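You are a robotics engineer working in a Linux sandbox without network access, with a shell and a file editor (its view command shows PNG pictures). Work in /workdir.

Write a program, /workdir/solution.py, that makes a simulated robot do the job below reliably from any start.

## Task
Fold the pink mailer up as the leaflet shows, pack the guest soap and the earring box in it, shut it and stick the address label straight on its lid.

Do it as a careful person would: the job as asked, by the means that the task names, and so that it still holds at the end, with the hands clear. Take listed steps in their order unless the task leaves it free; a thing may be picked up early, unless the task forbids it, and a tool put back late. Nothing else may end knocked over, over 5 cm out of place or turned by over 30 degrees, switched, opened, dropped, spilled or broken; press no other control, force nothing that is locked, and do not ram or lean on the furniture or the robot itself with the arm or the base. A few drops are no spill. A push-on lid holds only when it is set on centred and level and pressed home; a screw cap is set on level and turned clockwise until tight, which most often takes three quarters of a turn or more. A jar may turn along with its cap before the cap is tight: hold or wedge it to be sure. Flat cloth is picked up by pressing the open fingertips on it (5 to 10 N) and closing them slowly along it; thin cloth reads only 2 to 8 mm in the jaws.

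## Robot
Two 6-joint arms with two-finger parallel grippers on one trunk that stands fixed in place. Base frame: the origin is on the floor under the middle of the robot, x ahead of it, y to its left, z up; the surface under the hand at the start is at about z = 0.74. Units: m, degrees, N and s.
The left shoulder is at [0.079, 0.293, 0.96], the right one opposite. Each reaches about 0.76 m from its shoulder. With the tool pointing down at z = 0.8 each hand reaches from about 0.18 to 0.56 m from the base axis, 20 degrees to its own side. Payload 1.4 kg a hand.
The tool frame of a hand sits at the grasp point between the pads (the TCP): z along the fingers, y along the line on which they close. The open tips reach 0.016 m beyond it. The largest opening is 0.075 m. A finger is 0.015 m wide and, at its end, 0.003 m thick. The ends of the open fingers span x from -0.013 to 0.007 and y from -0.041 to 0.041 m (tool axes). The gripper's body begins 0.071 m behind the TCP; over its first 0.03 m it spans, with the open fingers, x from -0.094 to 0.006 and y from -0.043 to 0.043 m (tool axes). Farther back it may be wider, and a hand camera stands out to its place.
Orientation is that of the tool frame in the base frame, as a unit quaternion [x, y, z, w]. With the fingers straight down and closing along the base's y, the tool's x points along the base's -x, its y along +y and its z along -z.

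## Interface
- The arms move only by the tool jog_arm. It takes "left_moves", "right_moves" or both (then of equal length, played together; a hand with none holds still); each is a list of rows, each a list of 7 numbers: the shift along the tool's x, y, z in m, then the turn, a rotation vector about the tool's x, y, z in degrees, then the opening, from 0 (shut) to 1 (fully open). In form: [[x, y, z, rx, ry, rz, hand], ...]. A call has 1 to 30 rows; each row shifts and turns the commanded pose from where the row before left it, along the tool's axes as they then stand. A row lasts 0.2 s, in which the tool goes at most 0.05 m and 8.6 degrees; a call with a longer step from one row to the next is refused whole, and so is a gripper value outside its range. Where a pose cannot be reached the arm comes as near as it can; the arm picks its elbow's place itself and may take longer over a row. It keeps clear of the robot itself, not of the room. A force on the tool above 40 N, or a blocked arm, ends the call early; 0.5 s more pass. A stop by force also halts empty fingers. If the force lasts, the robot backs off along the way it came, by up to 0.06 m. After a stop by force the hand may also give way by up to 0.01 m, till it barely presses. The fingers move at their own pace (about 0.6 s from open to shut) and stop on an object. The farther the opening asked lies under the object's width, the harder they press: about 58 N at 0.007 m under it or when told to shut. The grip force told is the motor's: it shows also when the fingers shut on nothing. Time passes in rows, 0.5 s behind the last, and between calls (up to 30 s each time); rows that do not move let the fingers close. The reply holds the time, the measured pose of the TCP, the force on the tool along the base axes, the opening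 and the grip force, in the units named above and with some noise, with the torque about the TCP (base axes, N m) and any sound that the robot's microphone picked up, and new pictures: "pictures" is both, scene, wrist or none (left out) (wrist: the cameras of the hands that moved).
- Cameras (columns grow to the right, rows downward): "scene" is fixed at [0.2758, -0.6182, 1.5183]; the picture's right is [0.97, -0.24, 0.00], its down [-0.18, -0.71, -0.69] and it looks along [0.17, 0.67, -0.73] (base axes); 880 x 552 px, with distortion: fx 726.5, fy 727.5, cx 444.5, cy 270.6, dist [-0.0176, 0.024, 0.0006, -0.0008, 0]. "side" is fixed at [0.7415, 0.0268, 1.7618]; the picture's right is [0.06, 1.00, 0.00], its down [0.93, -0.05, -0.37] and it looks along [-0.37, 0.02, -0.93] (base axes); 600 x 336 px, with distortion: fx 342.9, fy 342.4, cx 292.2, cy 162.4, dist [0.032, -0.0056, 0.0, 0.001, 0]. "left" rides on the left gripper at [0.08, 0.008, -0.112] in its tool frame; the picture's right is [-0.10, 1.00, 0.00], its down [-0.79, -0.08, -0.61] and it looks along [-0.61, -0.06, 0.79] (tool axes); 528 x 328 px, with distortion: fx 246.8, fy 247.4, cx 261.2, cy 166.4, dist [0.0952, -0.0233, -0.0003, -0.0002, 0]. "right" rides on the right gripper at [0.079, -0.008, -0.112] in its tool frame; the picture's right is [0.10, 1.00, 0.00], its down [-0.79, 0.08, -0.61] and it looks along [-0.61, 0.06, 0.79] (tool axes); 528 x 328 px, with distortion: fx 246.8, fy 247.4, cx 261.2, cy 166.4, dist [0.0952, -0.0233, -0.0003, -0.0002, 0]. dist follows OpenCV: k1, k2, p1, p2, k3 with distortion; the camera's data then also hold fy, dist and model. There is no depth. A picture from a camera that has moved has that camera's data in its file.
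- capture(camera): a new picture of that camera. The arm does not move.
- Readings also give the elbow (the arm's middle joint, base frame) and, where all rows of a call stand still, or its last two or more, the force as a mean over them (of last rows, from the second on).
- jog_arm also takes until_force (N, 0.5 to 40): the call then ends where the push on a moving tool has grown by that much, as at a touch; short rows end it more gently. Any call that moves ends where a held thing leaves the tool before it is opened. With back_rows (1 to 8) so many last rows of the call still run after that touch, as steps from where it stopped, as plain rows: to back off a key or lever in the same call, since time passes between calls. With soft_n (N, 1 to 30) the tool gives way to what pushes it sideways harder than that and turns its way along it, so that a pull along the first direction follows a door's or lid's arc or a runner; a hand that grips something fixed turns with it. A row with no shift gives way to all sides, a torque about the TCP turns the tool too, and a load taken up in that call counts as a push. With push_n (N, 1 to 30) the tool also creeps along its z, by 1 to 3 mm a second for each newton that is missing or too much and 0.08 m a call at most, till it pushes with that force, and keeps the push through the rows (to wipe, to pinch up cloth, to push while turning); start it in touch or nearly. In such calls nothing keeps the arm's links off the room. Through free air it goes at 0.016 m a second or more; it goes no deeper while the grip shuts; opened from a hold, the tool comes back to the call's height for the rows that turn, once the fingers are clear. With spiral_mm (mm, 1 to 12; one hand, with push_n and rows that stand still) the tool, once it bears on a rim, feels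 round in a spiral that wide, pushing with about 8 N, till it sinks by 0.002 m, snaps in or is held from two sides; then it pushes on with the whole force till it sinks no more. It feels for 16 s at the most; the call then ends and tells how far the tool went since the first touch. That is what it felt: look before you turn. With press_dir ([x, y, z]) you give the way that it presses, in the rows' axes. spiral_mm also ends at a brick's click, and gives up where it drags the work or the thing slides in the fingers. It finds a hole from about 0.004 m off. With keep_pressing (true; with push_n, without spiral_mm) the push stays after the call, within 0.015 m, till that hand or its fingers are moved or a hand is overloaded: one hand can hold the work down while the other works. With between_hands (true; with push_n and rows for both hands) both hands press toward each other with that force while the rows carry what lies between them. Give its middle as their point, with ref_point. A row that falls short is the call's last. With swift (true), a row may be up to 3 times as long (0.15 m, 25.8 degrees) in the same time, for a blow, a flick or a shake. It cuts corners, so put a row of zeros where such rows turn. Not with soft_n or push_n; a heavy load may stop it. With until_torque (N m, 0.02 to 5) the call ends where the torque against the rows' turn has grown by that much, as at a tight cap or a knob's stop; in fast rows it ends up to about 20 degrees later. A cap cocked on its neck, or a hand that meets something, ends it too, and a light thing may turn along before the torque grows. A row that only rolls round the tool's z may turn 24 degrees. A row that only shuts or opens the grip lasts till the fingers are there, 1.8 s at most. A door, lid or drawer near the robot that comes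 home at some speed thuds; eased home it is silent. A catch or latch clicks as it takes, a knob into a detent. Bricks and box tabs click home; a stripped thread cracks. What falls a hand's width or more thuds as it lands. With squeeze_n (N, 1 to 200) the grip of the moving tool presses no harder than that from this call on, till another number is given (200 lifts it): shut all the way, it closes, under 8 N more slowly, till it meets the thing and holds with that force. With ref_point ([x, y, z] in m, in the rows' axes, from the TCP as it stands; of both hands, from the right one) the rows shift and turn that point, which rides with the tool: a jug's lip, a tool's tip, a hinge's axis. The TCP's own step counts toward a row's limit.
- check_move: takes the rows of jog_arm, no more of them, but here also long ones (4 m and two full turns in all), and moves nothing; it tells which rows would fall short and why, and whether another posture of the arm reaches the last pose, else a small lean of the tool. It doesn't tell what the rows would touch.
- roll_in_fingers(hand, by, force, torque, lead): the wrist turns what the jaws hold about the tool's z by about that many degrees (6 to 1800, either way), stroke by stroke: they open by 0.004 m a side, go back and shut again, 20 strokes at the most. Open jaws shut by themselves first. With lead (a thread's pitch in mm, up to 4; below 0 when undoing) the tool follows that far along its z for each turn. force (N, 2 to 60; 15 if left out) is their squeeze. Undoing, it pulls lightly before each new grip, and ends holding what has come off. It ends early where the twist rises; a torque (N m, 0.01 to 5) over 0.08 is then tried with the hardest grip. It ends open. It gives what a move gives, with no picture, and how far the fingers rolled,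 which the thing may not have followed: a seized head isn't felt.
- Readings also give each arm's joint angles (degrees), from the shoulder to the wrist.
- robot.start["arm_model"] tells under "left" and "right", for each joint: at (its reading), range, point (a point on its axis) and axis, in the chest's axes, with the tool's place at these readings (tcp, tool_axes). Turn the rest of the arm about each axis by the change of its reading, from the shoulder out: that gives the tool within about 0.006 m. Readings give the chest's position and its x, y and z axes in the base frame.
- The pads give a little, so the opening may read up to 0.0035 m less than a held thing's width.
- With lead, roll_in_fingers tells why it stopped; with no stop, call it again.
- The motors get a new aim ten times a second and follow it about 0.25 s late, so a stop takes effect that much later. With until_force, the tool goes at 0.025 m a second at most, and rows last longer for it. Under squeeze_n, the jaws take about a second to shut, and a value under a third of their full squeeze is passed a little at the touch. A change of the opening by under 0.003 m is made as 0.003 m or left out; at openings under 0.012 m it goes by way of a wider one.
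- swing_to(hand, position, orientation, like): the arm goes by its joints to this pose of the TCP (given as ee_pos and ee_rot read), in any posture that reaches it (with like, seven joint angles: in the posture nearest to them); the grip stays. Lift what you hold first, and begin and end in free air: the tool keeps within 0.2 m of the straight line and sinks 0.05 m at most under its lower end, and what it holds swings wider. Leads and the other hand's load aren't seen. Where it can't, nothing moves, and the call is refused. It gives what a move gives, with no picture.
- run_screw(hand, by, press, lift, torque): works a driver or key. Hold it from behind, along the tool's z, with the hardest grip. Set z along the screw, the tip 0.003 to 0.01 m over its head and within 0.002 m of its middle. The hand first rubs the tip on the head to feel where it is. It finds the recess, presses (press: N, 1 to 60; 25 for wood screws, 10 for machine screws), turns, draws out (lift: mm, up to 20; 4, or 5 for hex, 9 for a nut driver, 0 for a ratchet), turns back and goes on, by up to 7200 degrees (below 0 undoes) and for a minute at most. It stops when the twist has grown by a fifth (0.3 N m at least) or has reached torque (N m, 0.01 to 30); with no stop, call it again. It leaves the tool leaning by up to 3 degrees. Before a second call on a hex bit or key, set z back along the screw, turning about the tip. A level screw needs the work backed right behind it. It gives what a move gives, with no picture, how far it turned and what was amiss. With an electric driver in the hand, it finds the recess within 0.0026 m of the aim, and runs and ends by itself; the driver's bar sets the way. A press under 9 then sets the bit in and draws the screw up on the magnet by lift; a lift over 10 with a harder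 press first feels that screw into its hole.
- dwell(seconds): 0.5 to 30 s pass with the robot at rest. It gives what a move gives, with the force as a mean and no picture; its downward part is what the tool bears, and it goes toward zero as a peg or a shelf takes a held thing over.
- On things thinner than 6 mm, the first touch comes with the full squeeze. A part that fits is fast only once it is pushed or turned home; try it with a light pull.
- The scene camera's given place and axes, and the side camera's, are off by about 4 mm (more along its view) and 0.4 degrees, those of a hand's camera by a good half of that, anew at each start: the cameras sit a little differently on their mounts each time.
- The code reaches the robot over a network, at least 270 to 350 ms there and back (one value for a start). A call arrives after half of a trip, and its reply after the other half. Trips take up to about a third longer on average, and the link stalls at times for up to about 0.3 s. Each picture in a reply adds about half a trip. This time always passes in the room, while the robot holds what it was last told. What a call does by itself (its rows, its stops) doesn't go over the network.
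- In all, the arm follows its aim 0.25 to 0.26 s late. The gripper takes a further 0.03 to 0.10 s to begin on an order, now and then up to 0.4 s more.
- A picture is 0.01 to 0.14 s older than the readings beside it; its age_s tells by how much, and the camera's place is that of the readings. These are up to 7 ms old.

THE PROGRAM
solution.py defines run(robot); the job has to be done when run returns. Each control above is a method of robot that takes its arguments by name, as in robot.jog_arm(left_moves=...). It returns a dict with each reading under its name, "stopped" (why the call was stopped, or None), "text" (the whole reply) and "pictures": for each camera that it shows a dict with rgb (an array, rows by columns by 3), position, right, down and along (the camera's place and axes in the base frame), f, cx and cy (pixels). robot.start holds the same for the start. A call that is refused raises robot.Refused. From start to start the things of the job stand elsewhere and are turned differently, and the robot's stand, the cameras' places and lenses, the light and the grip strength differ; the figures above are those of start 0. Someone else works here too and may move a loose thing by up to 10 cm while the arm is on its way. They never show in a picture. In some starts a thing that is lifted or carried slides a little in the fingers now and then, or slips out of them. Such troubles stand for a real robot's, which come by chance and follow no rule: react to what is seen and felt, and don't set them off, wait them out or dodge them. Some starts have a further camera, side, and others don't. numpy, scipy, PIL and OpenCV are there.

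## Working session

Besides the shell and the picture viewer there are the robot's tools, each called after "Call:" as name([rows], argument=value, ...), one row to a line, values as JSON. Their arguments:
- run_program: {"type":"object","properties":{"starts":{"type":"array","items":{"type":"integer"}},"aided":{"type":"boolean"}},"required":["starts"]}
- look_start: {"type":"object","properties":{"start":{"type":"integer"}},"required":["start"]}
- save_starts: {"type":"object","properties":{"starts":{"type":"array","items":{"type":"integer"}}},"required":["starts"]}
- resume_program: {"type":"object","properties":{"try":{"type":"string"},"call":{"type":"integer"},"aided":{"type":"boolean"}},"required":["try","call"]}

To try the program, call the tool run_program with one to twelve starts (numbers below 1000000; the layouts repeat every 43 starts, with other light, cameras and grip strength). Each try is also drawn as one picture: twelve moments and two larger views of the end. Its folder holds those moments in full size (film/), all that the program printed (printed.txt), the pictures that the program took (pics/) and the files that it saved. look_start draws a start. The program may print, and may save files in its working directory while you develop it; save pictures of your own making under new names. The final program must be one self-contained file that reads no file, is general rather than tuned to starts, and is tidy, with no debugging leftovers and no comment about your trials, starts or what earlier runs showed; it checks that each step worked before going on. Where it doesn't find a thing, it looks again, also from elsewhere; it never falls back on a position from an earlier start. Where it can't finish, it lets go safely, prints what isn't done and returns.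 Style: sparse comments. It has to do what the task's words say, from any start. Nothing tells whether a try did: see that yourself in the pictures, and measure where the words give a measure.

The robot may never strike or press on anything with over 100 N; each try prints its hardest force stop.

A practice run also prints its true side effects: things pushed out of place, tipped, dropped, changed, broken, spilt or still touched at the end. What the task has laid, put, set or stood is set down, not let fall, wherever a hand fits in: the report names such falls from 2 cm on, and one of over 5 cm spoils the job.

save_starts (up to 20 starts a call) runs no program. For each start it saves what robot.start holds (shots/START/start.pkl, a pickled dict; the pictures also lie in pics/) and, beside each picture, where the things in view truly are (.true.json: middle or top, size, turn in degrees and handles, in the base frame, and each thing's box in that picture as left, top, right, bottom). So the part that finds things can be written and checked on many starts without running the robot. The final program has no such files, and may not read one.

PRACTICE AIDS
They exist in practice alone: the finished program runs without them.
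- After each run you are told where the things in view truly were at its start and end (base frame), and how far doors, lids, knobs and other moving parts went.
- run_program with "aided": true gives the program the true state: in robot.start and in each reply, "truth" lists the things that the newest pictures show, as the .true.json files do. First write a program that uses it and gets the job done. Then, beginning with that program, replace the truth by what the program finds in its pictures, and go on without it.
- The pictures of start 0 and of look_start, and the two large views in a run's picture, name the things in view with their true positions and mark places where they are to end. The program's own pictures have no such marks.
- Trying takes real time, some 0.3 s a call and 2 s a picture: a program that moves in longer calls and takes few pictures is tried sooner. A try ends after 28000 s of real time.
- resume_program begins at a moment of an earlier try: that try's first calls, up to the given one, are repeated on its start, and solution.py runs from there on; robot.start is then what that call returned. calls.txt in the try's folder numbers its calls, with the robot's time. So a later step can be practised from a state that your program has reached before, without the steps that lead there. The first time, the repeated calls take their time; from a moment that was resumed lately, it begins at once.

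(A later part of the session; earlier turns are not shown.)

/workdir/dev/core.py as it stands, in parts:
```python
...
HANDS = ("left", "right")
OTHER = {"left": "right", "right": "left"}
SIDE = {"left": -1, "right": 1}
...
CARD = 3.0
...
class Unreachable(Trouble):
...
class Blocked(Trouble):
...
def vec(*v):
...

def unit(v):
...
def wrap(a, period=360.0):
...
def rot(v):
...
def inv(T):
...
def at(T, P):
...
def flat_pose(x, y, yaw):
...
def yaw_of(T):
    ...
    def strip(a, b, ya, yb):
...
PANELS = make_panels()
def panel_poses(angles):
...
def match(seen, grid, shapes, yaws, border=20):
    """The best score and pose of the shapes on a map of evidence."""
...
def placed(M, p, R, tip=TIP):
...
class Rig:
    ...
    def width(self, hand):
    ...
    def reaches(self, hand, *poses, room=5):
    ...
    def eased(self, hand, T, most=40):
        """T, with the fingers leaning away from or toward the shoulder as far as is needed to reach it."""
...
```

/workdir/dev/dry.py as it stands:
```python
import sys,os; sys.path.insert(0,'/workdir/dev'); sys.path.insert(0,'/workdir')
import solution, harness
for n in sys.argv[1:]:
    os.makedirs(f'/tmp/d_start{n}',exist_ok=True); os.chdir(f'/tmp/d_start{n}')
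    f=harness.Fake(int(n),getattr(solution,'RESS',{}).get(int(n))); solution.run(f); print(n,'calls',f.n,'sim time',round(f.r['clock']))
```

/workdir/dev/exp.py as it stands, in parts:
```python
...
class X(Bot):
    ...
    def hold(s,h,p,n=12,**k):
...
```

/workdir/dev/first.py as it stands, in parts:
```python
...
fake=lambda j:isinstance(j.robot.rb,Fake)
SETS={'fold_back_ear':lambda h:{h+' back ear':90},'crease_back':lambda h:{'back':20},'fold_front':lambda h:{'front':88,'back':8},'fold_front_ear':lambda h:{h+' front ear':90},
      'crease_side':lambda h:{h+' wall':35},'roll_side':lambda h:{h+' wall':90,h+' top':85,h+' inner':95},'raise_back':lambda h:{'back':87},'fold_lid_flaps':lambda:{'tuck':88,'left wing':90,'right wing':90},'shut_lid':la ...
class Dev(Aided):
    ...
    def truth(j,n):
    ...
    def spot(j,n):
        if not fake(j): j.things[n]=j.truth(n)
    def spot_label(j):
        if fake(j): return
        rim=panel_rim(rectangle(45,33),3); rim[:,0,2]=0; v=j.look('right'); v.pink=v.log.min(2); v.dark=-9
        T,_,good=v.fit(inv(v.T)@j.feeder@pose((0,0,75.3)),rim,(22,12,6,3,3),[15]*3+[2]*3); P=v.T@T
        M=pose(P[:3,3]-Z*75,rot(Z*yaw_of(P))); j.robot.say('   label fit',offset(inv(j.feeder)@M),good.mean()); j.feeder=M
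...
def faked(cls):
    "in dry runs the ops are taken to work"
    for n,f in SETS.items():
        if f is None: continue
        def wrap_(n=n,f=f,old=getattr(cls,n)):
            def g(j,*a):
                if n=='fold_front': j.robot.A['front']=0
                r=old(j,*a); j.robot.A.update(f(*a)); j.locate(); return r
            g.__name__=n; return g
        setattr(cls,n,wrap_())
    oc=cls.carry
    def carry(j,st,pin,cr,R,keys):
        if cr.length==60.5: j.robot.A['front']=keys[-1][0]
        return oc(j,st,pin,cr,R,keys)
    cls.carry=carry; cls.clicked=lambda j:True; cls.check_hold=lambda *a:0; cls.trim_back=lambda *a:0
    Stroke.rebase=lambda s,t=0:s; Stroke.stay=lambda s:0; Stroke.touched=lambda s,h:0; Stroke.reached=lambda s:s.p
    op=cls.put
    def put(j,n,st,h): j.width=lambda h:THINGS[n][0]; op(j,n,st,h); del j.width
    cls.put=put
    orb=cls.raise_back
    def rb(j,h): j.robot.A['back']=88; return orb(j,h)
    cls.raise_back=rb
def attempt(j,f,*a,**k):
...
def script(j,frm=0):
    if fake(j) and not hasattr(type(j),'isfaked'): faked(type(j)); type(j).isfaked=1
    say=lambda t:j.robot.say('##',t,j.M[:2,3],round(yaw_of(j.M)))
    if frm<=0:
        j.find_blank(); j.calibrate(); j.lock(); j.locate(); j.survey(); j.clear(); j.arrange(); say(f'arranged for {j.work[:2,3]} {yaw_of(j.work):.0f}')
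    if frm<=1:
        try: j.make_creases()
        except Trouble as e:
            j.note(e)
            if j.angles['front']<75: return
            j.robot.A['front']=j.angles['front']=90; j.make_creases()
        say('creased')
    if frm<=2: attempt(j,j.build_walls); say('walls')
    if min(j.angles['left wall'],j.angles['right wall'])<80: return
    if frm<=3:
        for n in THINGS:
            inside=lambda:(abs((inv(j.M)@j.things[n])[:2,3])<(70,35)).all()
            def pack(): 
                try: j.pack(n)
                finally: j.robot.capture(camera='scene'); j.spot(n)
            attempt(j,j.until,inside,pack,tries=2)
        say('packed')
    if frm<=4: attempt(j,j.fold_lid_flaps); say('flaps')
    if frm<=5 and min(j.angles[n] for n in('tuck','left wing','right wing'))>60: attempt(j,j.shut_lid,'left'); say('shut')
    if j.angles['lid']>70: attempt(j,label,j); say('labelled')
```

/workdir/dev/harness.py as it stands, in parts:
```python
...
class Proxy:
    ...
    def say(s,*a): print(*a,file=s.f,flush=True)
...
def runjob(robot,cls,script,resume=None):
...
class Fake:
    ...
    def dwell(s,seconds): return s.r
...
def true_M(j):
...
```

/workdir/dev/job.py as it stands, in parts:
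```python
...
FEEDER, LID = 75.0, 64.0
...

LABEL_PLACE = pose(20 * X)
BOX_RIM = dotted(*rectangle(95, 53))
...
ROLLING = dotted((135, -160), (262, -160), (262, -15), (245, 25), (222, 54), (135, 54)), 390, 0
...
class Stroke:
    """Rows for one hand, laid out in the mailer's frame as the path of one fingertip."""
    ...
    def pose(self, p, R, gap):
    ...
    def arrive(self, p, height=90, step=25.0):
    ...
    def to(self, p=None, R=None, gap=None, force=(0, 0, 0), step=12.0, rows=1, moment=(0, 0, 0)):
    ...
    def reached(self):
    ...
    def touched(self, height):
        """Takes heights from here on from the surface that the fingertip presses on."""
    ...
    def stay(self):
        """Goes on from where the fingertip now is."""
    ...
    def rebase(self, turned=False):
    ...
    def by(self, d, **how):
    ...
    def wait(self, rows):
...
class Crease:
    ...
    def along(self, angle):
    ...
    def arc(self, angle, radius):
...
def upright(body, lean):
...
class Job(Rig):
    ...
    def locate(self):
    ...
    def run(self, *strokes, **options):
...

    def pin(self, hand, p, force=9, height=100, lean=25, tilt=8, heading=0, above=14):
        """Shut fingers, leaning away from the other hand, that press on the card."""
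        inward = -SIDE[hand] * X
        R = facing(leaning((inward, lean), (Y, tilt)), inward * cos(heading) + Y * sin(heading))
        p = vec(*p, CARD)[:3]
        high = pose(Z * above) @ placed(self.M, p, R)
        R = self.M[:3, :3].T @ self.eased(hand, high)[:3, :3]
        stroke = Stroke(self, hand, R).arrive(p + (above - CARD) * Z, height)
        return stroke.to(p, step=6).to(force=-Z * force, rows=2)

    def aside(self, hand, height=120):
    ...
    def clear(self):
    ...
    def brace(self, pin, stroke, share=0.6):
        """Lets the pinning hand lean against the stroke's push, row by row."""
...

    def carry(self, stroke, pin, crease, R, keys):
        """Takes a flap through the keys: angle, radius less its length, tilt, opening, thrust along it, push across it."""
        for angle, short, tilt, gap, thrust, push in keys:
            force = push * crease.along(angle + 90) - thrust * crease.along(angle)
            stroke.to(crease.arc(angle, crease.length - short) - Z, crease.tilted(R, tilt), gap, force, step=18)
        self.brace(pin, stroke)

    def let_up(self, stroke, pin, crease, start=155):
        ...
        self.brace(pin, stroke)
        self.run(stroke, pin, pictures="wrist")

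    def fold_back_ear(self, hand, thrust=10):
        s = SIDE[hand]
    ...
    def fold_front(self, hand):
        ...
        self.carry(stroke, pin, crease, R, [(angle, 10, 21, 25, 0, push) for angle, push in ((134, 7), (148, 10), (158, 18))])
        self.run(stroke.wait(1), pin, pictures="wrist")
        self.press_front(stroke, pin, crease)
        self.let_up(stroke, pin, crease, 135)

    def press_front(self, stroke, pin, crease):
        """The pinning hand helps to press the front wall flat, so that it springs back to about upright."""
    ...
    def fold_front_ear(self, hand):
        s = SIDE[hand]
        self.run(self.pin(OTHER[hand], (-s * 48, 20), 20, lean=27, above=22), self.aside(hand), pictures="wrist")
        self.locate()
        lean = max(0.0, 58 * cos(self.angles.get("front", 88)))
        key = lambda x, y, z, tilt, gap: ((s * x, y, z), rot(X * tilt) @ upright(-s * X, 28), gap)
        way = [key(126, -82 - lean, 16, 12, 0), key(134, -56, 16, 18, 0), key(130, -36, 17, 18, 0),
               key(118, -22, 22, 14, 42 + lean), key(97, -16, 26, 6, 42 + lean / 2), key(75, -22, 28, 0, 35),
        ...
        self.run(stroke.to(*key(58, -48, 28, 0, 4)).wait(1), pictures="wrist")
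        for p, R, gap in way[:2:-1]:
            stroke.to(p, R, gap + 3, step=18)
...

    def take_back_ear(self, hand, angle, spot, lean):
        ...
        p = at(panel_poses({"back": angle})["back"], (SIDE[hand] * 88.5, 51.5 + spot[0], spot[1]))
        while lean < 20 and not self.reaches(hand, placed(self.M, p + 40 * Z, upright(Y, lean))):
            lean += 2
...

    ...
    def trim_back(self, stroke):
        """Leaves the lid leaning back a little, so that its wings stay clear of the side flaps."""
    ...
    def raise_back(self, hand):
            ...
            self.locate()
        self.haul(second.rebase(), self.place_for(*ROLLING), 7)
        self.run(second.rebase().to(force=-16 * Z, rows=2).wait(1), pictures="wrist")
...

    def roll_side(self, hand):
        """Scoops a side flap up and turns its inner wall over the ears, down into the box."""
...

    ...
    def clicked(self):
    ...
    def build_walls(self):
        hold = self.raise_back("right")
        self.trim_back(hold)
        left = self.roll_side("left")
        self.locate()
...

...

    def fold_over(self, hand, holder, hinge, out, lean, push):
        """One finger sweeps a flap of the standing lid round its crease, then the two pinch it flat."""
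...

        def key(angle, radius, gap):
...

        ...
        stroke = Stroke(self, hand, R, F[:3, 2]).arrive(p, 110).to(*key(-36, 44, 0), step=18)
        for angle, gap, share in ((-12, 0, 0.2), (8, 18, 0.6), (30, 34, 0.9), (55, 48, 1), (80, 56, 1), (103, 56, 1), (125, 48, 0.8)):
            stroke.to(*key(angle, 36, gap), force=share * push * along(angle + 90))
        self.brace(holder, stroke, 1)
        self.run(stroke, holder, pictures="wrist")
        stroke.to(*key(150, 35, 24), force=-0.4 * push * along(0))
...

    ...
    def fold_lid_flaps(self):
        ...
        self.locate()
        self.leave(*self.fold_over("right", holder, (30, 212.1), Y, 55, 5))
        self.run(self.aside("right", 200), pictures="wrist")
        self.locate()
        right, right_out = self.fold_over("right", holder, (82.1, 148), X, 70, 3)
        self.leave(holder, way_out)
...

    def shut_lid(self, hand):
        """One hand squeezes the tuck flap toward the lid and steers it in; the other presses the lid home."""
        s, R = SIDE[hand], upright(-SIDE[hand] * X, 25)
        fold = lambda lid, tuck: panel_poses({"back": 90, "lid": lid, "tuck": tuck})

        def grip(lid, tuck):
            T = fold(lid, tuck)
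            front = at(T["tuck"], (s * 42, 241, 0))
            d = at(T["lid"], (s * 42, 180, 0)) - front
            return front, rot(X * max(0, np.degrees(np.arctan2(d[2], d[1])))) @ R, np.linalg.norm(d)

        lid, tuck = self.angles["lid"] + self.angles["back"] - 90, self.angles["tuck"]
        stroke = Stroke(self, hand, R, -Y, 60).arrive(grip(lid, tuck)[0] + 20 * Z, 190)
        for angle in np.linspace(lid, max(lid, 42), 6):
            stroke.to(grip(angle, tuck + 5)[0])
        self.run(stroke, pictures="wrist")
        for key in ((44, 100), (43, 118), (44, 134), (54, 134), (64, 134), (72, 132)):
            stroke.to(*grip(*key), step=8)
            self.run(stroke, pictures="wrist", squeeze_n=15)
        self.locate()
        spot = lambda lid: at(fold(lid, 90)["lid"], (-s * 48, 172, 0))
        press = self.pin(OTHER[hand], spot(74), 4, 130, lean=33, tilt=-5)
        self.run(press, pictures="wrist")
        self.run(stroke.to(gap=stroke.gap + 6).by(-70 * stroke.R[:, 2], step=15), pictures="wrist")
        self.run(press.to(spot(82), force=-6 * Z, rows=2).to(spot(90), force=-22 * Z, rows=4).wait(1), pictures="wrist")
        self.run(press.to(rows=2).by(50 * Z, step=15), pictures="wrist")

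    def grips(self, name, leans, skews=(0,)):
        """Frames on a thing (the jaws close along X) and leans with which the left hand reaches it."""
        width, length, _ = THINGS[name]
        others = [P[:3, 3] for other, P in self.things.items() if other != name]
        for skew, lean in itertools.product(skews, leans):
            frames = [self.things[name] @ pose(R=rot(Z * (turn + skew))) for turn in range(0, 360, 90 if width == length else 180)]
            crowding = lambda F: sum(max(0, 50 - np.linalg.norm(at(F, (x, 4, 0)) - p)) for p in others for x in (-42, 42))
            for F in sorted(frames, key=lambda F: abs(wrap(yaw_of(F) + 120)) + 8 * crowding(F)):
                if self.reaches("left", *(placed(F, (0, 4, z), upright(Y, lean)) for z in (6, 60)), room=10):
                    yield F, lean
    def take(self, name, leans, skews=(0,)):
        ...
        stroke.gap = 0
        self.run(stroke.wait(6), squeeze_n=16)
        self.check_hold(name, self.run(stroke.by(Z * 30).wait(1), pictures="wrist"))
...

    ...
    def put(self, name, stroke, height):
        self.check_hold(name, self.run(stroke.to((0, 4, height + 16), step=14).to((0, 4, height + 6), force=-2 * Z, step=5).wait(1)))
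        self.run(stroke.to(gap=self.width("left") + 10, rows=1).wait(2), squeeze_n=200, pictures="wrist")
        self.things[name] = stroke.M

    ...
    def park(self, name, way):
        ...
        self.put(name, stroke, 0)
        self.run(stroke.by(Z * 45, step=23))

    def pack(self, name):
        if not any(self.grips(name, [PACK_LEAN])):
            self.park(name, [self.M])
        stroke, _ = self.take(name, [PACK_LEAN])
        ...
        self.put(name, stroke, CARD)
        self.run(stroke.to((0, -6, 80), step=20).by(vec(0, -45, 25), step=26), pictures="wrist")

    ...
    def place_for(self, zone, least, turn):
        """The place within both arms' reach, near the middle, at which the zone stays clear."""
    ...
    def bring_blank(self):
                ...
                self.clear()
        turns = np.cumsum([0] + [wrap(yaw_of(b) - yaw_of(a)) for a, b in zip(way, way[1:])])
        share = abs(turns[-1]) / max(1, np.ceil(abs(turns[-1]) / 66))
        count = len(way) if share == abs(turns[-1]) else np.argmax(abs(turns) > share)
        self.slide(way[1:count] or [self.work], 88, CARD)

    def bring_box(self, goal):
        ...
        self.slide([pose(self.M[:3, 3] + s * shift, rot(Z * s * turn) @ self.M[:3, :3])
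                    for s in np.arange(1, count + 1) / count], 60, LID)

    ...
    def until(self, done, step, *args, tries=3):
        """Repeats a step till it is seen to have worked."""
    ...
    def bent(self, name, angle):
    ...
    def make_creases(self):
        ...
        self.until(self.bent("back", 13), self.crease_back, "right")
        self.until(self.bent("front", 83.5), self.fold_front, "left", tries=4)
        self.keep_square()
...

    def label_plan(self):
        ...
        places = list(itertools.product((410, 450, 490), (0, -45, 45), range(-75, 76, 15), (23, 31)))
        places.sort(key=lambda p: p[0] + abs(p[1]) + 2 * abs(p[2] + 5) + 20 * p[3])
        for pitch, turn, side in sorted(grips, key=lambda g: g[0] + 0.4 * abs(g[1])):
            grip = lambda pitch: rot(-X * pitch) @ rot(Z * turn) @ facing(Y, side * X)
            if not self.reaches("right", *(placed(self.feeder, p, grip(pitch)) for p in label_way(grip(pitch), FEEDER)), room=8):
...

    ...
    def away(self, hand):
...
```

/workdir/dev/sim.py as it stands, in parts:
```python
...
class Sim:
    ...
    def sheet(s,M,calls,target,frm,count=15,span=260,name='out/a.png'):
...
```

```bash
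cd /workdir
cp dev/job.py dev/job_ctx15.py
for s in 47 43 56; do python3 dev/show.py 054_start$s | awk '/## packed/{f=1} f' | head -9 | cut -c1-150; done; grep -h 'plan' /tmp/d_start*/log.txt | awk '{print $(NF)}' | sort -n | uniq -c | tr '\n' ';'; sed -n 1,30p dev/sim.py | cut -c1-200
```

```text
## packed [404.7   7.7] -94
203 487s hold_lid:549 l[-66 54 106] F[-2 1 2] w2 M(4,-3,0) soap(-32,0,12,-90,t0) L=-0
204 487s locate:14 M(4,-3,0) 
205 487s locate:14 M(4,-3,0) 
206 495s fold_over:566 l[-64 56 106] F[-1 6 1] w2 r[27 50 148] F[1 -3 4] w48 M(6,3,0) soap(-30,6,12,-89,t0) T=119
207 497s fold_over:570 l[-63 54 107] F[-1 -4 0] w2 r[25 51 138] F[3 -5 6] w10 M(6,-1,-1,t1) soap(-30,2,13,-90,t1) LWg=2 T=164
208 501s leave:576 r[23 42 243] F[0 0 -2] w52 M(6,-1,0) soap(-30,3,12,-89,t0) T=90
209 504s fold_lid_flaps:582 M(6,-1,0) soap(-30,2,12,-89,t0) 
210 504s locate:14 M(6,-1,0) soap(-30,3,12,-89,t0) 
## packed [403.1  11.3] -93
204 506s hold_lid:549 l[-63 53 108] F[-3 4 2] w2 M(-1,1,0) soap(-32,1,12,90,t0) box(30,-1,12,-90,t0) 
205 506s locate:14 M(0,1,0) soap(-31,1,12,90,t0) 
206 506s locate:14 M(0,1,0) 
207 514s fold_over:566 l[-62 50 108] F[-3 -2 2] w2 r[22 76 162] F[2 0 12] w47 M(-1,-2,-3) soap(-31,-1,12,88,t0) box(31,-5,12,-92,t0) L=0 T=38
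208 517s fold_over:570 l[-62 51 108] F[0 -7 1] w2 r[23 68 144] F[2 0 8] w0 M(0,-2,-2) soap(-31,-2,12,88,t0) T=26
209 520s leave:576 r[24 44 241] F[0 0 -2] w51 M(4,-7,-2) soap(-28,-6,12,89,t0) box(35,-11,12,-92,t0) F=90 L=-2 LWg=2 T=17
210 524s fold_lid_flaps:582 M(4,-6,-1) box(35,-10,12,-92,t0) 
211 524s locate:14 M(4,-6,-1) 
## packed [403.9  11.5] -96
181 454s hold_lid:549 l[-65 54 108] F[0 -5 1] w2 M(12,-14,-2) soap(-39,-1,12,-90,t0) box(26,6,12,-90,t0) 
182 454s locate:14 M(12,-14,-2) 
183 454s locate:14 M(12,-14,-2) 
184 462s fold_over:566 l[-63 51 108] F[-3 -4 1] w2 r[20 76 163] F[0 3 12] w48 M(11,-16,-3) soap(-39,-2,12,-92,t0) box(26,3,12,-91,t0) L=0 LWg=3 T=38
185 464s fold_over:570 l[-63 52 108] F[-2 -3 1] w2 r[22 67 144] F[2 -1 6] w0 M(11,-16,-3) soap(-39,-2,12,-91,t0) box(27,4,12,-91,t0) T=27
186 468s leave:576 r[25 44 242] F[0 -1 -4] w52 M(16,-20,-2) soap(-35,-7,13,-91,t0) box(30,-3,12,-92,t0) L=-2 T=18
187 471s fold_lid_flaps:582 M(16,-19,-2) box(30,-3,12,-91,t0) 
188 471s locate:14 M(16,-19,-2) soap(-35,-7,12,-91,t0) 
     30 -90;      4 -75;      8 -60;      1 -45;"dev only: rough local stand-in (own MuJoCo model) for trying motions quickly"
import sys; sys.path.insert(0,'/workdir/dev')
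from core import *
import mujoco, common, copy
LONG={'front':'front wall','back':'back wall','lid':'lid','tuck':'tuck flap'}
for h in HANDS:
    for a,b in (('front ear','front ear'),('back ear','back ear'),('lid wing','wing'),('outer wall','wall'),('wall top','top'),('inner wall','inner')): LONG[f'{h} {b}']=f'{h} {a}'
S=lambda v:' '.join(f'{x:.7g}' for x in np.ravel(v))
quat=lambda R:Rotation.from_matrix(R).as_quat()[[3,0,1,2]]
KPM=0.0065; SAT=float(__import__('os').environ.get('SAT',12))
K=vec(270,400,300,17,14,9); PHI=vec(.05,.2,.1,.6,.6,.7)
def prism(shape,z0,z1): return np.array([(x,y,z) for x,y in shape for z in (z0,z1)])/1000
class Sim:
    class Refused(Exception): pass
    links=0
    def trace(s,names,calls):
        for n in names: print(n,' '.join(f'{np.degrees(q[s.hq[s.names.index(n)]]):.0f}' for c,t,q in s.frames if c in calls))
    clearance=staticmethod(lambda *a:(999,))
    def __init__(s,start=20,M=None,seed=0,err=0.0,keep=0.55,mu=1.3,mucard=0.35,tc=0.006,errors=None,things=None,angles=None,impratio=10,noslip=0,low=0,spin=0.01,pics=False):
        st,TR=common.load(start); s.rng=rng=np.random.default_rng(seed); s.st=st; s.keep=keep; s.pics=pics
        class R: start=st
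        rig=Rig(R); s.arms=rig.arms; s.aim=dict(rig.aim); s.q={h:s.arms[h].solve(s.aim[h],rig.joints(h)) for h in HANDS}
        s.err=errors or {h:rng.normal(size=6)*err*vec(.4,.3,.3,1,1,1) for h in HANDS}
        t=TR['pink mailer']; M=flat_pose(1000*t['centre'][0],1000*t['centre'][1],t['yaw']) if M is None else M
        A=[];W=[];ACT=[]
        def mesh(n,V): A.append(f'<mesh name="{n}" vertex="{S(V)}"/>'); return f'type="mesh" mesh="{n}"'
        def panel(name,origin):
            par,pt,ax,shape=PANELS[name]; o=np.zeros(2) if par is None else np.array(pt,float); sh=np.array(shape,float); sh[:,0]=np.clip(sh[:,0],-220,220); sh[:,1]*=.985 if 'top' in name else 1
            area=cv2.contourArea(sh.astype(np.float32))*1e-6; n=name.replace(' ','_')
            if par is None: x=f'<body name="base" pos="{S(at(M,(0,0,1.5))/1000)}" quat="{S(quat(M[:3,:3]))}"><freejoint/>'
```

```bash
cd /workdir && cat > /tmp/set.py <<'E'
import glob,re,sys
for d in sorted(glob.glob(f'runs/{sys.argv[1]}*')):
    S={}
    for l in open(d+'/log.txt'):
        m=re.match(r'(\d+) (\d+)s',l)
        if m:
            for k,v in re.findall(r' ([A-Za-z]{1,3})=(-?\d+)',l): S.setdefault(k,[]).append((int(m.group(2)),int(v)))
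    for k in sys.argv[2].split(','):
        s=S.get(k,[]); i=0; out=[]
        while i<len(s):
            if s[i][1]>125:
                j=i
                while j<len(s) and s[j][1]>125: j+=1
                t0=s[i][0]; out.append(' '.join(f'{t-t0}:{v}' for t,v in dict(s[i:j]).items())+' -> '+','.join(str(v) for t,v in list(dict(s[j:]).items())[:3])); i=j
            else: i+=1
        if out: print(d[-2:],k,' | '.join(out))
E
python3 /tmp/set.py 054 F,T
```

```text
43 F 0:155 3:162 5:167 9:157 -> 96,96,96
44 F 0:153 3:161 6:167 9:163 -> 97,97,97
46 F 0:151 3:161 5:166 8:160 -> 95,95,95
47 F 0:150 3:161 5:166 8:160 -> 89,89,89
47 T 0:164 -> 90,90,90
56 F 0:157 3:162 5:167 8:161 -> 90,90,90
61 F 0:153 3:162 5:166 9:160 -> 90,90,90
63 F 0:152 3:160 5:167 9:160 -> 96,96,96
63 T 0:126 3:156 -> 86,86,86
68 F 0:157 3:162 5:167 9:158 -> 96,96,96
76 F 0:159 3:162 5:167 9:161 -> 96,96,96
```

```bash
cd /workdir && python3 /tmp/set.py 044 F; python3 /tmp/set.py 054 RWg,LWg,LFE,RFE | head -24; python3 dev/show.py 054_start47 | awk '/fold_front|press_front|let_up|TROUBLE/' | sed -n 3,22p | cut -c1-170
```

```text
13 F 0:154 -> 81,80,80
18 F 0:149 -> 79,79,79
21 F 0:141 -> 74,74,74
25 F 0:152 -> 80,80,80
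36 F 0:148 -> 77,77,77
t4 F 0:152 -> 80,80,80
43 RWg 0:133 3:172 7:172 14:172 17:172 20:172 -> 104,104
43 LWg 0:136 3:172 -> 94,94,94
43 LFE 0:172 1:172 -> 97,97,94
43 RFE 0:172 -> 94,94,94
47 RWg 0:134 3:172 7:172 13:172 16:172 19:172 -> 104,104,103
47 LWg 0:132 3:172 -> 94,94,94
47 LFE 0:172 1:172 -> 96,96,92
47 RFE 0:172 1:172 -> 95,95,95
56 RWg 0:138 3:172 6:172 13:172 16:172 19:172 -> 104,104
56 LWg 0:172 -> 94,94,94
56 LFE 0:172 -> 93,93,90
56 RFE 0:172 1:172 -> 96,96,96
61 RWg 0:138 3:172 7:172 14:172 17:172 20:172 -> 104,104
61 LWg 0:129 3:172 -> 94,94,94
61 LFE 0:172 -> 93,93,91
61 RFE 0:172 1:172 -> 96,96,96
63 RWg 0:172 3:172 10:172 13:172 17:172 -> 104,104,103
63 LWg 0:134 3:172 -> 94,94,94
63 LFE 0:172 2:172 -> 94,94,90
63 RFE 0:172 2:158 -> 91,91,91
68 LFE 0:172 -> 93,93,90
68 RFE 0:172 1:172 -> 96,96,96
53 137s fold_front:316 r[26 85 4] F[1 2 11] w0 M(3,0,-1,t26) 
55 142s fold_front:321 l[-37 -35 27] F[-2 -3 2] w75 M(3,-5,-1,t26) 
56 145s fold_front:324 r[30 20 8] F[1 -1 25] w0 M(2,-8,-1,t15) F=16 LW=2 RW=4
59 149s fold_front:330 l[-47 -29 44] F[-3 -9 -1] w30 r[30 27 4] F[0 2 19] w0 M(-1,5,-8,t5) B=24 F=68 RW=1
TROUBLE the front wall did not come up ['fold_front:333']
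63 157s fold_front:316 l[-181 -103 141] F[0 -5 -1] w74 r[34 23 2] F[2 0 21] w0 M(4,-9,-1) 
65 162s fold_front:321 l[-36 -57 27] F[-1 -3 2] w74 M(4,-4,-1) 
66 165s fold_front:330 l[-40 -21 50] F[0 -10 2] w30 r[35 32 1] F[-1 1 18] w0 M(0,6,-7) F=94
68 168s fold_front:336 l[-34 1 28] F[-2 -11 26] w25 r[38 28 1] F[0 4 17] w0 M(5,2,-3) F=150 LFE=-35 RFE=-35
69 171s press_front:344 l[-34 1 22] F[1 2 13] w24 r[41 -4 25] F[0 0 2] w0 M(5,2,-3) F=161 LFE=-72 RFE=-72
70 173s press_front:347 l[-35 -1 12] F[0 -5 25] w24 r[45 -5 10] F[6 1 27] w0 M(5,2,-3) F=166 LFE=-79 RFE=-79
71 176s press_front:349 l[-35 2 21] F[1 -3 16] w24 r[50 23 2] F[3 -1 23] w0 M(5,2,-3) F=160 LFE=-77 RBE=86 RFE=-77
72 179s let_up:268 l[-36 -69 88] F[-1 4 -1] w24 r[50 23 2] F[3 -1 24] w0 M(5,2,-3) F=89 LFE=-43 RFE=-43
82 202s fold_front_ear:372 r[50 14 3] F[2 -2 17] w0 M(2,-4,1) F=93
84 210s fold_front_ear:382 l[-55 -45 30] F[-1 3 4] w7 M(8,-1,-2) F=89 LFE=172
85 211s fold_front_ear:382 l[-55 -45 30] F[1 2 4] w7 M(8,-1,-2) 
86 214s fold_front_ear:385 l[-110 -46 84] F[-1 1 -2] w45 M(8,-1,-2) F=83 LFE=96
89 223s fold_front_ear:372 l[-49 14 4] F[-2 -1 21] w0 M(2,-10,-1) LFE=92
91 232s fold_front_ear:382 r[60 -51 27] F[-1 3 0] w7 M(2,-5,-2) F=90 RFE=172
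92 233s fold_front_ear:382 r[60 -51 27] F[-1 4 0] w7 M(2,-5,-2) 
```

```bash
cd /workdir && cat > /tmp/ed1.py <<'E'
import re
p='/workdir/dev/job.py'; s=open(p).read()
def rep(a,b,n=1):
    global s
    assert s.count(a)>=1,a
    assert n!=1 or s.count(a)==1,('many',a)
    s=s.replace(a,b)
def body(name,new):
    global s
    m=re.search(r'    def '+name+r'\(.*?(?=\n    def |\nclass |\Z)',s,re.S); assert m,name
    s=s[:m.start()]+new.strip('\n')+('\n' if new.strip() else '')+s[m.end()+(0 if new.strip() else 1):]
# release
rep("self.run(stroke.to(gap=self.width(\"left\") + 10, rows=1).wait(2), squeeze_n=200, pictures=\"wrist\")","self.run(stroke.to(gap=self.width(\"left\") + 10, rows=1).wait(3))")
rep("self.run(stroke.by(Z * 45, step=23))","self.run(stroke.by(Z * 45, step=23), squeeze_n=200)")
rep("self.run(stroke.to((0, -6, 80), step=20).by(vec(0, -45, 25), step=26), pictures=\"wrist\")","self.run(stroke.to((0, -6, 80), step=20).by(vec(0, -45, 25), step=26), squeeze_n=200, pictures=\"wrist\")")
rep("squeeze_n=16)","squeeze_n=13)")
rep("""    def pack(self, name):
""","""    def pack(self, name):
        self.run(self.away("right"))
""")
# front wall
rep("""        self.run(stroke, pin, pictures="wrist")
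        self.locate()
        if self.angles["front"] < 75:""","""        self.run(stroke, pin)
        self.chase(stroke, pin, 10)
        self.locate()
        if self.angles["front"] < 70:""")
rep("""        self.run(stroke.wait(1), pin, pictures="wrist")
        self.press_front(stroke, pin, crease)
""","""        self.run(stroke.wait(1), pin.to(force=-19 * Z, rows=2), pictures="wrist")
        self.run(stroke.to(crease.arc(164, 52), force=-21 * Z, rows=3).wait(2), pictures="wrist")
        self.reply = self.robot.dwell(seconds=7)
""")
body('press_front','')
rep("""    def carry(self""","""    def chase(self, stroke, pin, most, within=6):
        \"\"\"Pushes harder while the fingertip, measured from the pinning one, lags behind its goal.\"\"\"
        for _ in range(3):
            lag = (stroke.p - stroke.reached() - pin.p + pin.reached()) * (1, 1, 0)
            force = stroke.force + 0.25 * lag
            if np.linalg.norm(lag) < within or np.linalg.norm(stroke.force[:2]) > most - 0.5:
                return
            force[:2] *= min(1, most / np.linalg.norm(force[:2]))
            self.brace(pin, stroke.to(force=force, rows=2).wait(1), 0.8)
            self.run(stroke, pin)

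    def carry(self""")
rep("""        self.run(self.pin(OTHER[hand], (-s * 48, 20), 20, lean=27, above=22), self.aside(hand), pictures="wrist")
        self.locate()
        lean = max""","""        if self.angles[OTHER[hand] + " front ear"] > 45:
            pin = self.pin(OTHER[hand], (-s * 48, 20), 17, lean=27, above=22)
        else:
            # The fingers' taper keeps the wall from leaning in, where its ear would catch on the side flap.
            pin = self.pin(OTHER[hand], (-s * 55, -12), 0, lean=32, tilt=0, above=22, down=False)
            pin.to((-s * 55, -34, 12), step=8).to((-s * 55, -34, CARD)).to(force=-17 * Z, rows=2)
        self.run(pin, self.aside(hand), pictures="wrist")
        self.locate()
        lean = max""")
rep("way = [key(126, -82 - lean, 16, 12, 0), key(134, -56, 16, 18, 0)","way = [key(120, -97 - lean, 17, 12, 0), key(128, -78, 16, 14, 0), key(134, -56, 16, 18, 0)")
rep("for p, R, gap in way[:2:-1]:","for p, R, gap in way[:3:-1]:")
rep("heading=0, above=14):","heading=0, above=14, down=True):")
rep("return stroke.to(p, step=6).to(force=-Z * force, rows=2)","return stroke.to(p, step=6).to(force=-Z * force, rows=2) if down else stroke")
rep("self.until(self.bent(\"front\", 83.5)","self.until(self.bent(\"front\", 78)")
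rep("not self.reaches(hand, placed(self.M, p + 40 * Z, upright(Y, lean))):","not self.reaches(hand, *(placed(M, p + 40 * Z, upright(Y, lean)) for M in (self.M, self.work))):")
rep("self.place_for(*ROLLING), 7)","self.place_for(*ROLLING), 3)")
rep("""    def roll_side(self""","""    def trim_front(self, hand):
        \"\"\"Nudges the front wall upright, so that its ears leave room for the side walls' tops.\"\"\"
        s = SIDE[hand]
        for force in (1.5, 3, 5):
            stroke = Stroke(self, hand, rot(X * 24) @ upright(-s * X, 25)).arrive((s * 40, -78, 46), 80)
            self.run(stroke.to((s * 40, -53, 46), force=force * Y, step=7).wait(2), pictures="wrist")
            self.run(stroke.to((s * 40, -80, 52), step=10).by(vec(s * 40, 0, 50), step=25), pictures="wrist")
            self.locate()
            if self.angles["front"] > 86:
                return

    def roll_side(self""")
rep("""        self.trim_back(hold)
""","""        self.trim_front("left")
        self.trim_back(hold.rebase(True))
""")
# tuck
rep("def fold_over(self, hand, holder, hinge, out, lean, push):","def fold_over(self, hand, holder, hinge, out, lean, push, reach):")
rep("""        for angle, gap, share in ((-12, 0, 0.2), (8, 18, 0.6), (30, 34, 0.9), (55, 48, 1), (80, 56, 1), (103, 56, 1), (125, 48, 0.8)):
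            stroke.to(*key(angle, 36, gap), force=share * push * along(angle + 90))
        self.brace(holder, stroke, 1)
""","""        for angle, radius, gap, share in ((-12, 36, 0, 0.3), (8, 35, 18, 0.6), (30, 36, 34, 0.9), (51, reach, 50, 1)):
            stroke.to(*key(angle, radius, gap), force=share * push * along(90))
        self.brace(holder, stroke.wait(1), 0.8)
        self.run(stroke, holder)
        self.chase(stroke, holder, 11)
        ahead = stroke.force
        for angle, radius, gap, share in ((72, (reach + 36) / 2, 56, 0.8), (92, 37, 58, 0.5), (110, 37, 56, 0.2), (125, 37, 48, 0)):
            stroke.to(*key(angle, radius, gap), force=share * ahead - push * (1 - share) * along(0))
        self.brace(holder, stroke, 0.8)
""")
rep("(30, 212.1), Y, 55, 5)","(30, 212.1), Y, 55, 5.5, 44)"); rep("X, 70, 3)","X, 70, 3, 36)",2)
body('shut_lid','''
    def shut_lid(self, hand):
        """Straddles the ridge of lid and tuck flap, steers the flap in behind the front wall and presses the lid home."""
        s, R = SIDE[hand], upright(-SIDE[hand] * X, 30)
        fold = lambda lid, tuck=116: panel_poses({"back": 90, "lid": lid, "tuck": tuck})
        on_tuck = lambda lid: (at(fold(lid)["tuck"], (s * 50, 242, 0)), rot(X * max(0, lid - 32)) @ R)
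        on_lid = lambda lid, x, y: at(fold(lid)["lid"], (s * x, y, 0))
        lid, self.clicks = self.angles["lid"] + self.angles["back"] - 90, 0
        p, axes = on_tuck(lid)
        stroke = Stroke(self, hand, axes, -Y, 54).arrive(p + vec(0, -6, 45), 200)
        self.run(stroke.to(p - 6 * Y, step=9).wait(1), pictures="wrist")
        for angle in np.arange(lid, max(lid, 30) + 1, 6):
            stroke.to(*on_tuck(angle), gap=max(36, stroke.gap - 6), force=-6 * Z)
        self.run(stroke.wait(1), pictures="wrist")
        self.run(stroke.to(gap=27, force=-6 * Z, rows=2).wait(3), squeeze_n=8, pictures="wrist")
        for angles in ((38, 44, 50), (54, 58, 62), (66, 70)):
            for angle in angles:
                stroke.to(*on_tuck(angle), force=-5 * Z, step=7)
            self.run(stroke.wait(1), pictures="wrist")
        self.locate()
        stroke.finger = -stroke.finger
        stroke.gap = self.width(hand)
        stroke.rebase()
        y = at(inv(fold(70)["lid"]), stroke.p)[1]
        stroke.to(gap=62, force=-4 * Z, rows=3)
        for angle, tilt, force in ((76, 30, 5), (82, 22, 8), (88, 15, 12)):
            stroke.to(on_lid(angle, 50, y), rot(X * tilt) @ R, force=-force * Z, step=5)
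        self.run(stroke, pictures="wrist")
        self.run(stroke.to(on_lid(90, 50, y), force=-21 * Z, rows=4).wait(1), squeeze_n=200, pictures="wrist")
        self.locate()
        if not self.clicked():
            press = self.pin(OTHER[hand], on_lid(90, -52, 197), 20, 110, lean=33, tilt=0)
            self.run(press.wait(2), pictures="wrist")
            self.run(press.to(rows=2).by(40 * Z, step=20), pictures="wrist")
        self.run(stroke.to(rows=2).by(15 * Z, step=5).by(50 * Z, step=20), pictures="wrist")
''')
body('slide','''
    def slide(self, way, pads, presses, lean):
        """Two fingertips press on the mailer at the pads and take it through the places in way."""
        strokes = []
        for (hand, s), p, press in zip(SIDE.items(), pads, presses):
            R = self.slide_axes(hand, [at(M, p) for M in (self.M, *way)], lean)
            strokes.append(Stroke(self, hand, self.M[:3, :3].T @ R).arrive(p - 14 * unit(press), 90 + p[2] / 2))
            strokes[-1].to(p + 3 * unit(press), force=press / 2, step=6).wait(1)
        self.run(*strokes)
        for stroke, p, press in zip(strokes, pads, presses):
            if press[2]:
                stroke.touched(CARD)
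            for T in inv(self.M) @ np.array(way):
                lead = (1.5 - 0.3 * press[2]) * unit((at(T, p) - stroke.p) * (1, 1, 0) + 1e-6)
                stroke.to(at(T, p), force=lead + T[:3, :3] @ press, step=15)
        self.run(*(stroke.wait(1) for stroke in strokes))
        for stroke, press in zip(strokes, presses):
            stroke.stay()
            stroke.to(force=press * Z, rows=2).to(rows=2).by(-14 * unit(T[:3, :3] @ press), step=14).by(Z * 25, step=25)
        self.run(*strokes)
        self.M = way[-1]

    def slide_axes(self, hand, tips, lean):
        far = max(tips, key=lambda t: np.linalg.norm((t - self.arms[hand].points[0])[:2]))
        return self.eased(hand, placed(np.eye(4), far + Z * 30, upright(SIDE[hand] * Y, lean)))[:3, :3]

    def leg(self, way, pads):
        """How many places of the way the hands can follow with their fingertips on these pads."""
        for count, M in enumerate([self.M, *way]):
            left, right = tips = at(M, pads)
            spans = [np.linalg.norm((tip - self.arms[hand].points[0])[:2]) for hand, tip in zip(HANDS, tips)]
            if left[1] - right[1] < 165 or tips[:, 0].min() < 235 or max(spans) > 600 or min(spans) < 230:
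                return count - 1
        return len(way)
''')
rep("""        turns = np.cumsum([0] + [wrap(yaw_of(b) - yaw_of(a)) for a, b in zip(way, way[1:])])
        share = abs(turns[-1]) / max(1, np.ceil(abs(turns[-1]) / 66))
        count = len(way) if share == abs(turns[-1]) else np.argmax(abs(turns) > share)
        self.slide(way[1:count] or [self.work], 88, CARD)
""","""        way = way[1:] or [self.work]
        pairs = [np.array(pair) for pair in itertools.permutations(PADS, 2) if np.linalg.norm(pair[0] - pair[1]) > 270]
        pads = max(pairs, key=lambda pads: self.leg(way, pads) + np.ptp(at(self.M, pads)[:, 1]) / 800 + np.linalg.norm(pads[0] - pads[1]) / 800)
        if self.leg(way, pads) < 1:
            raise Unreachable("the blank is out of reach")
        self.slide(way[:self.leg(way, pads)], pads, [-7 * Z] * 2, 12)
""")
rep("""for s in np.arange(1, count + 1) / count], 60, LID)""","""for s in np.arange(1, count + 1) / count], [vec(s * 97, 0, 48) for s in (-1, 1)], [4 * X, -4 * X], 28)""")
rep("LABEL_PLACE = ","""# Places on the flat blank for the fingertips that slide it.
PADS = [vec(s * x, y, CARD) for s in (-1, 1) for x, y in ((190, 0), (113, -78), (108, 165), (50, -82), (45, 238), (113, 78))]
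LABEL_PLACE = """)
rep("""        places.sort(key=lambda p: p[0] + abs(p[1]) + 2 * abs(p[2] + 5) + 20 * p[3])
""","""        places.sort(key=lambda p: p[0] + abs(p[1]) + 2 * abs(p[2] + 5) + 20 * p[3])
        places[:0] = [(*self.M[:2, 3], yaw_of(self.M) + 90, slope) for slope in (23, 31)]
""")
open(p,'w').write(s)
p='/workdir/dev/first.py'; s=open(p).read()
rep("        if not fake(j): j.things[n]=j.truth(n)","""        if fake(j): return
        T=j.truth(n); j.things[n]=min((T@pose(R=rot(Z*a)) for a in range(0,360,90 if n=='earring box' else 180)),key=lambda P:abs(yaw_of(inv(j.things[n])@P)))""")
rep("'scoop':None}","'trim_front':lambda h:{'front':90}}")
rep("cls.trim_back=lambda *a:0","cls.trim_back=lambda *a:0; cls.chase=lambda *a:0")
rep("""attempt(j,j.shut_lid,'left'); say('shut')""","""attempt(j,j.until,j.bent('lid',80),j.shut_lid,'left',tries=2); say('shut')""")
rep("""    if frm<=4: attempt(j,j.fold_lid_flaps); say('flaps')""","""    if frm<=4: attempt(j,j.until,lambda:min(j.angles[n] for n in('tuck','left wing','right wing'))>60,j.fold_lid_flaps,tries=1); say('flaps')""")
rep("j.angles['lid']>70","j.angles['lid']>80")
open(p,'w').write(s)
E
python3 /tmp/ed1.py && export OMP_NUM_THREADS=1 && time python3 dev/dry.py 4 8 && grep -hE 'TROUBLE|##|Error|plan' /tmp/d_start4/log.txt /tmp/d_start8/log.txt | cut -c1-160; cat /tmp/rep.py | cut -c1-220
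```

```text
call 159 clearance (10, 'j4', 'body', 29)
call 160 clearance (10, 'j4', 'body', 0)
4 calls 161 sim time 491
8 calls 181 sim time 551
## arranged for [400.  10.] -90 [400.  10.] -90
## creased [400.  10.] -90
## walls [400.  10.] -95
## packed [400.  10.] -95
## flaps [400.  10.] -95
## shut [400.  10.] -95
   plan [ 0.   9.7 -2.6] [10.  0.  0.] [400.  10.] -95
## labelled [400.  10.] -95
## arranged for [345. -30.] -90 [345. -30.] -90
## creased [345. -30.] -90
## walls [400.  10.] -95
## packed [400.  10.] -95
## flaps [400.  10.] -95
## shut [400.  10.] -95
   plan [ 5.   7.5 -4.3] [ 8.7 -4.3  2.5] [450.   0.] -75
## labelled [450.   0.] -75
import re,sys
for n in range(43):
    L=open(f'/tmp/d_start{n}/log.txt').read().split('\n'); o=open(f'/tmp/dry_{n}.txt').read().split('\n'); tag={l.split()[0]:l.split()[2] for l in L if re.match(r'\d+ \d+s \S',l)}
    out=[]; seen={}
    for l in o:
        m=re.match(r"call (\d+) clearance \((-?\d+), '(\w+)', '(\w+)'",l)
        if m: k=tag.get(m.group(1),'?').split(':')[0]; seen[k]=min(seen.get(k,(99,)),(int(m.group(2)),m.group(3)[:2]+m.group(4)[:2]))
        elif l.startswith('SHORT'): seen['SHORT '+tag.get(l.split()[1],'?')]=(0,'')
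        elif 'Error' in l: out.append(l[:100])
    out+=[f'{k}{v[0]}{v[1]}' for k,v in seen.items()]+sorted(set(l[8:130] for l in L if l.startswith('TROUBLE')))
    if out or not any('labelled' in l for l in L): print(n,o[-2].split()[-1],*out)
real	0m15.448s
user	0m15.007s
sys	0m0.208s
```

```bash
cd /workdir && sed -n 30,110p dev/sim.py | cut -c1-260 | grep -nE 'def |angles|keep|latch|KPM|SAT|rest' | head -30
```

```text
3:                d=(sh-o)@np.cross(Z,ax)[:2]; L=np.ptp(sh[abs(d)<.01]@ax[:2]); k=KPM*L*(0.5 if 'inner' in name or 'top' in name else 1)
32:        s.names=[n for n in PANELS if n!='base']; s.hq=np.array([m.joint(n.replace(' ','_')).qposadr[0] for n in s.names]); s.hj=np.array([m.joint(n.replace(' ','_')).id for n in s.names]); s.rest=np.zeros(len(s.names))
34:        s.lag={h:[] for h in HANDS}; s.gap={h:75. for h in HANDS}; s.gaim=dict(s.gap); s.squeeze={h:58 for h in HANDS}; s.latched=set(); s.sounds=[]; s.frames=[]; s.film=None; s.hits={}; s.peak=0
36:        for n,a in (angles or {}).items(): i=s.names.index(n); s.rest[i]=a; d.qpos[s.hq[i]]=np.radians(a)
38:    def advance(s,dur,q0,q1):
43:            a=np.degrees(d.qpos[s.hq]); m.qpos_spring[s.hq]=np.radians(a-SAT*np.tanh((a-s.rest)/SAT)); mujoco.mj_step(m,d,10); a=np.degrees(d.qpos[s.hq])
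44:            free=np.array([n.split()[0] not in s.latched or n.split()[-1] not in('wall','top','inner') for n in s.names]) if s.latched else True
45:            s.rest=np.where(free,np.minimum(np.maximum(s.rest,np.where(a>9,s.keep*(a-9),-99)),a+9),s.rest)
49:                    if h not in s.latched and a[I[0]]>80 and a[I].sum()>255:
51:                        if abs(x[0])>85 and x[2]<6: s.latched.add(h); s.rest[I]=90; m.jnt_stiffness[s.hj[I]]*=20; m.dof_damping[m.jnt_dofadr[s.hj[I]]]*=40; m.dof_armature[m.jnt_dofadr[s.hj[I]]]=3e-4; s.sounds.append('click')
56:    def force(s,h):
62:    def body(s,n): b=s.d.body(n); return pose(b.xpos*1000,b.xmat.reshape(3,3))
63:    def mailer(s): return s.body('base')@pose((0,0,-1.5))
64:    def angles(s): return dict(zip(s.names,np.degrees(s.d.qpos[s.hq])))
65:    def reply(s,stopped=None):
69:            r.update({h+'_ee_pos':T[:3,3]/1000,h+'_ee_rot':Rotation.from_matrix(T[:3,:3]).as_quat(),h+'_joint angles':np.insert(q,2,0),h+'_contact_force':s.force(h),h+'_moment':np.zeros(3),h+'_width':2*s.d.qpos[s.fq[h]]})
71:        r['truth']=[info('pink mailer',s.body('base'))]+[info(n,s.body(n)) for n in s.things]+[dict(name='pink mailer '+LONG[n],now=a) for n,a in s.angles().items()]
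75:    def jog_arm(s,left_moves=None,right_moves=None,pictures='none',squeeze_n=None):
```

```bash
cd /workdir && sed -n 110,143p dev/sim.py | grep -nE 'def ' | cut -c1-200; cat > /tmp/t_shut.py <<'E'
import sys,os; sys.path.insert(0,'/workdir/dev')
from first import *
from sim import Sim
os.makedirs('/tmp/s_start4',exist_ok=True); os.chdir('/tmp/s_start4')
A={'front':90,'back':90,'tuck':float(sys.argv[1]),'lid':0}
for h in HANDS: A.update({h+' front ear':90,h+' back ear':90,h+' wall':90,h+' top':90,h+' inner':90,h+' wing':94 if h=='left' else 104})
M=flat_pose(402,10,-95); sim=Sim(4,M=M,mu=0.7,mucard=0.45,angles=A)
for n in ('front','back'): i=sim.names.index(n); sim.m.jnt_stiffness[sim.hj[i]]*=20; sim.m.dof_damping[sim.m.jnt_dofadr[sim.hj[i]]]*=40; sim.m.dof_armature[sim.m.jnt_dofadr[sim.hj[i]]]=3e-4
class J(Dev,Job):
    def locate(j): j.M=true_M(j); j.angles={**{n:0 for n in PANELS},**j.robot.A}
def sc(j):
    j.M=M; j.bias=np.eye(4); j.clear(); j.M=pose(at(M,(0,float(sys.argv[2]),0)),M[:3,:3]); j.shut_lid('left')
runjob(sim,J,sc)
import re
for l in open('log.txt'): print(re.sub(r' (?!(L|T|LWg|RWg)=)[A-Za-z]{1,3}=-?\d+','',l.rstrip())[:150])
if len(sys.argv)>3: sim.sheet(M,[int(a) for a in sys.argv[3].split(',')],(0,0,90),(-330,-30,130))
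E
export OMP_NUM_THREADS=1; time python3 /tmp/t_shut.py 90 0
```

```text
15:    def swing_to(s,**k): return s.reply()
16:    def dwell(s,seconds): s.advance(seconds,s.q,s.q); return s.reply()
17:    def save(s): return copy.deepcopy({k:getattr(s,k) for k in('aim','q','rest','gap','gaim','latched')}),s.d.qpos.copy(),s.m.jnt_stiffness.copy(),s.m.dof_damping.copy()
18:    def load(s,x): s.lag={h:[] for h in HANDS}; s.__dict__.update(copy.deepcopy(x[0])); s.d.qpos[:]=x[1]; s.d.qvel[:]=0; s.m.jnt_stiffness[:]=x[2]; s.m.dof_damping[:]=x[3]; s.advance(0.05,s.q,s.q)
19:    def rays(s,eye,V):
23:    def shot(s,M,target,frm,span=260,w=300,hh=225,dist=900):
29:    def sheet(s,M,calls,target,frm,count=15,span=260,name='out/a.png'):
1 3s clear:224 l[-204.5  -56.   142.4] F[0 0 0] w75.0 r[210.9 -20.1 140.7] F[0 0 0] w75.0 M(-0,0,0) LWg=94 L=0 RWg=104 T=90
2 7s shut_lid:627 l[-47.1  38.5 156.5] F[-1 -1  4] w54.1 M(0,0,-0) LWg=94 L=4 RWg=104 T=101
3 10s shut_lid:630 l[-46.3  -7.6 126.1] F[ 1 -2  5] w36.4 M(0,1,-0) LWg=94 L=36 RWg=104 T=100
4 12s shut_lid:631 l[-46.4  -7.4 125.1] F[ 0 -1  5] w30.9 M(-0,1,-0) LWg=94 L=38 RWg=104 T=107
5 15s shut_lid:635 l[-46.6 -30.4  99.2] F[ 0 -2  3] w27.6 M(-0,2,-0) LWg=94 L=62 RWg=104 T=96
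6 17s shut_lid:635 l[-46.6 -38.1  81.6] F[ 0 -2  5] w27.4 M(-0,2,-1) LWg=93 L=74 RWg=103 T=88
7 20s shut_lid:635 l[-43.7 -35.8  75.5] F[ 0 -3  7] w27.6 M(2,8,-1) LWg=93 L=77 RWg=103 T=86
8 24s shut_lid:644 l[-45.5 -61.   64. ] F[ 0 -1 15] w62.2 M(0,0,-0) LWg=93 L=84 RWg=104 T=69
9 26s shut_lid:645 l[-45.2 -60.2  61.4] F[ 0  0 22] w62.4 M(0,1,-0) LWg=93 L=86 RWg=104 T=61
10 29s shut_lid:649 r[ 49.4 -33.3  68.5] F[ 0  0 22] w-1.5 M(-0,-0,0) LWg=93 L=87 RWg=104 T=44
11 31s shut_lid:650 r[ 47.2 -31.6 105.5] F[0 0 0] w-1.5 M(-0,-0,0) LWg=93 L=87 RWg=104 T=45
12 34s shut_lid:651 l[-45.5 -61.6 122.7] F[0 0 0] w62.0 M(1,-1,0,t2) LWg=94 L=63 RWg=104 T=51
wall 3
real	0m4.020s
user	0m3.869s
sys	0m0.063s
```

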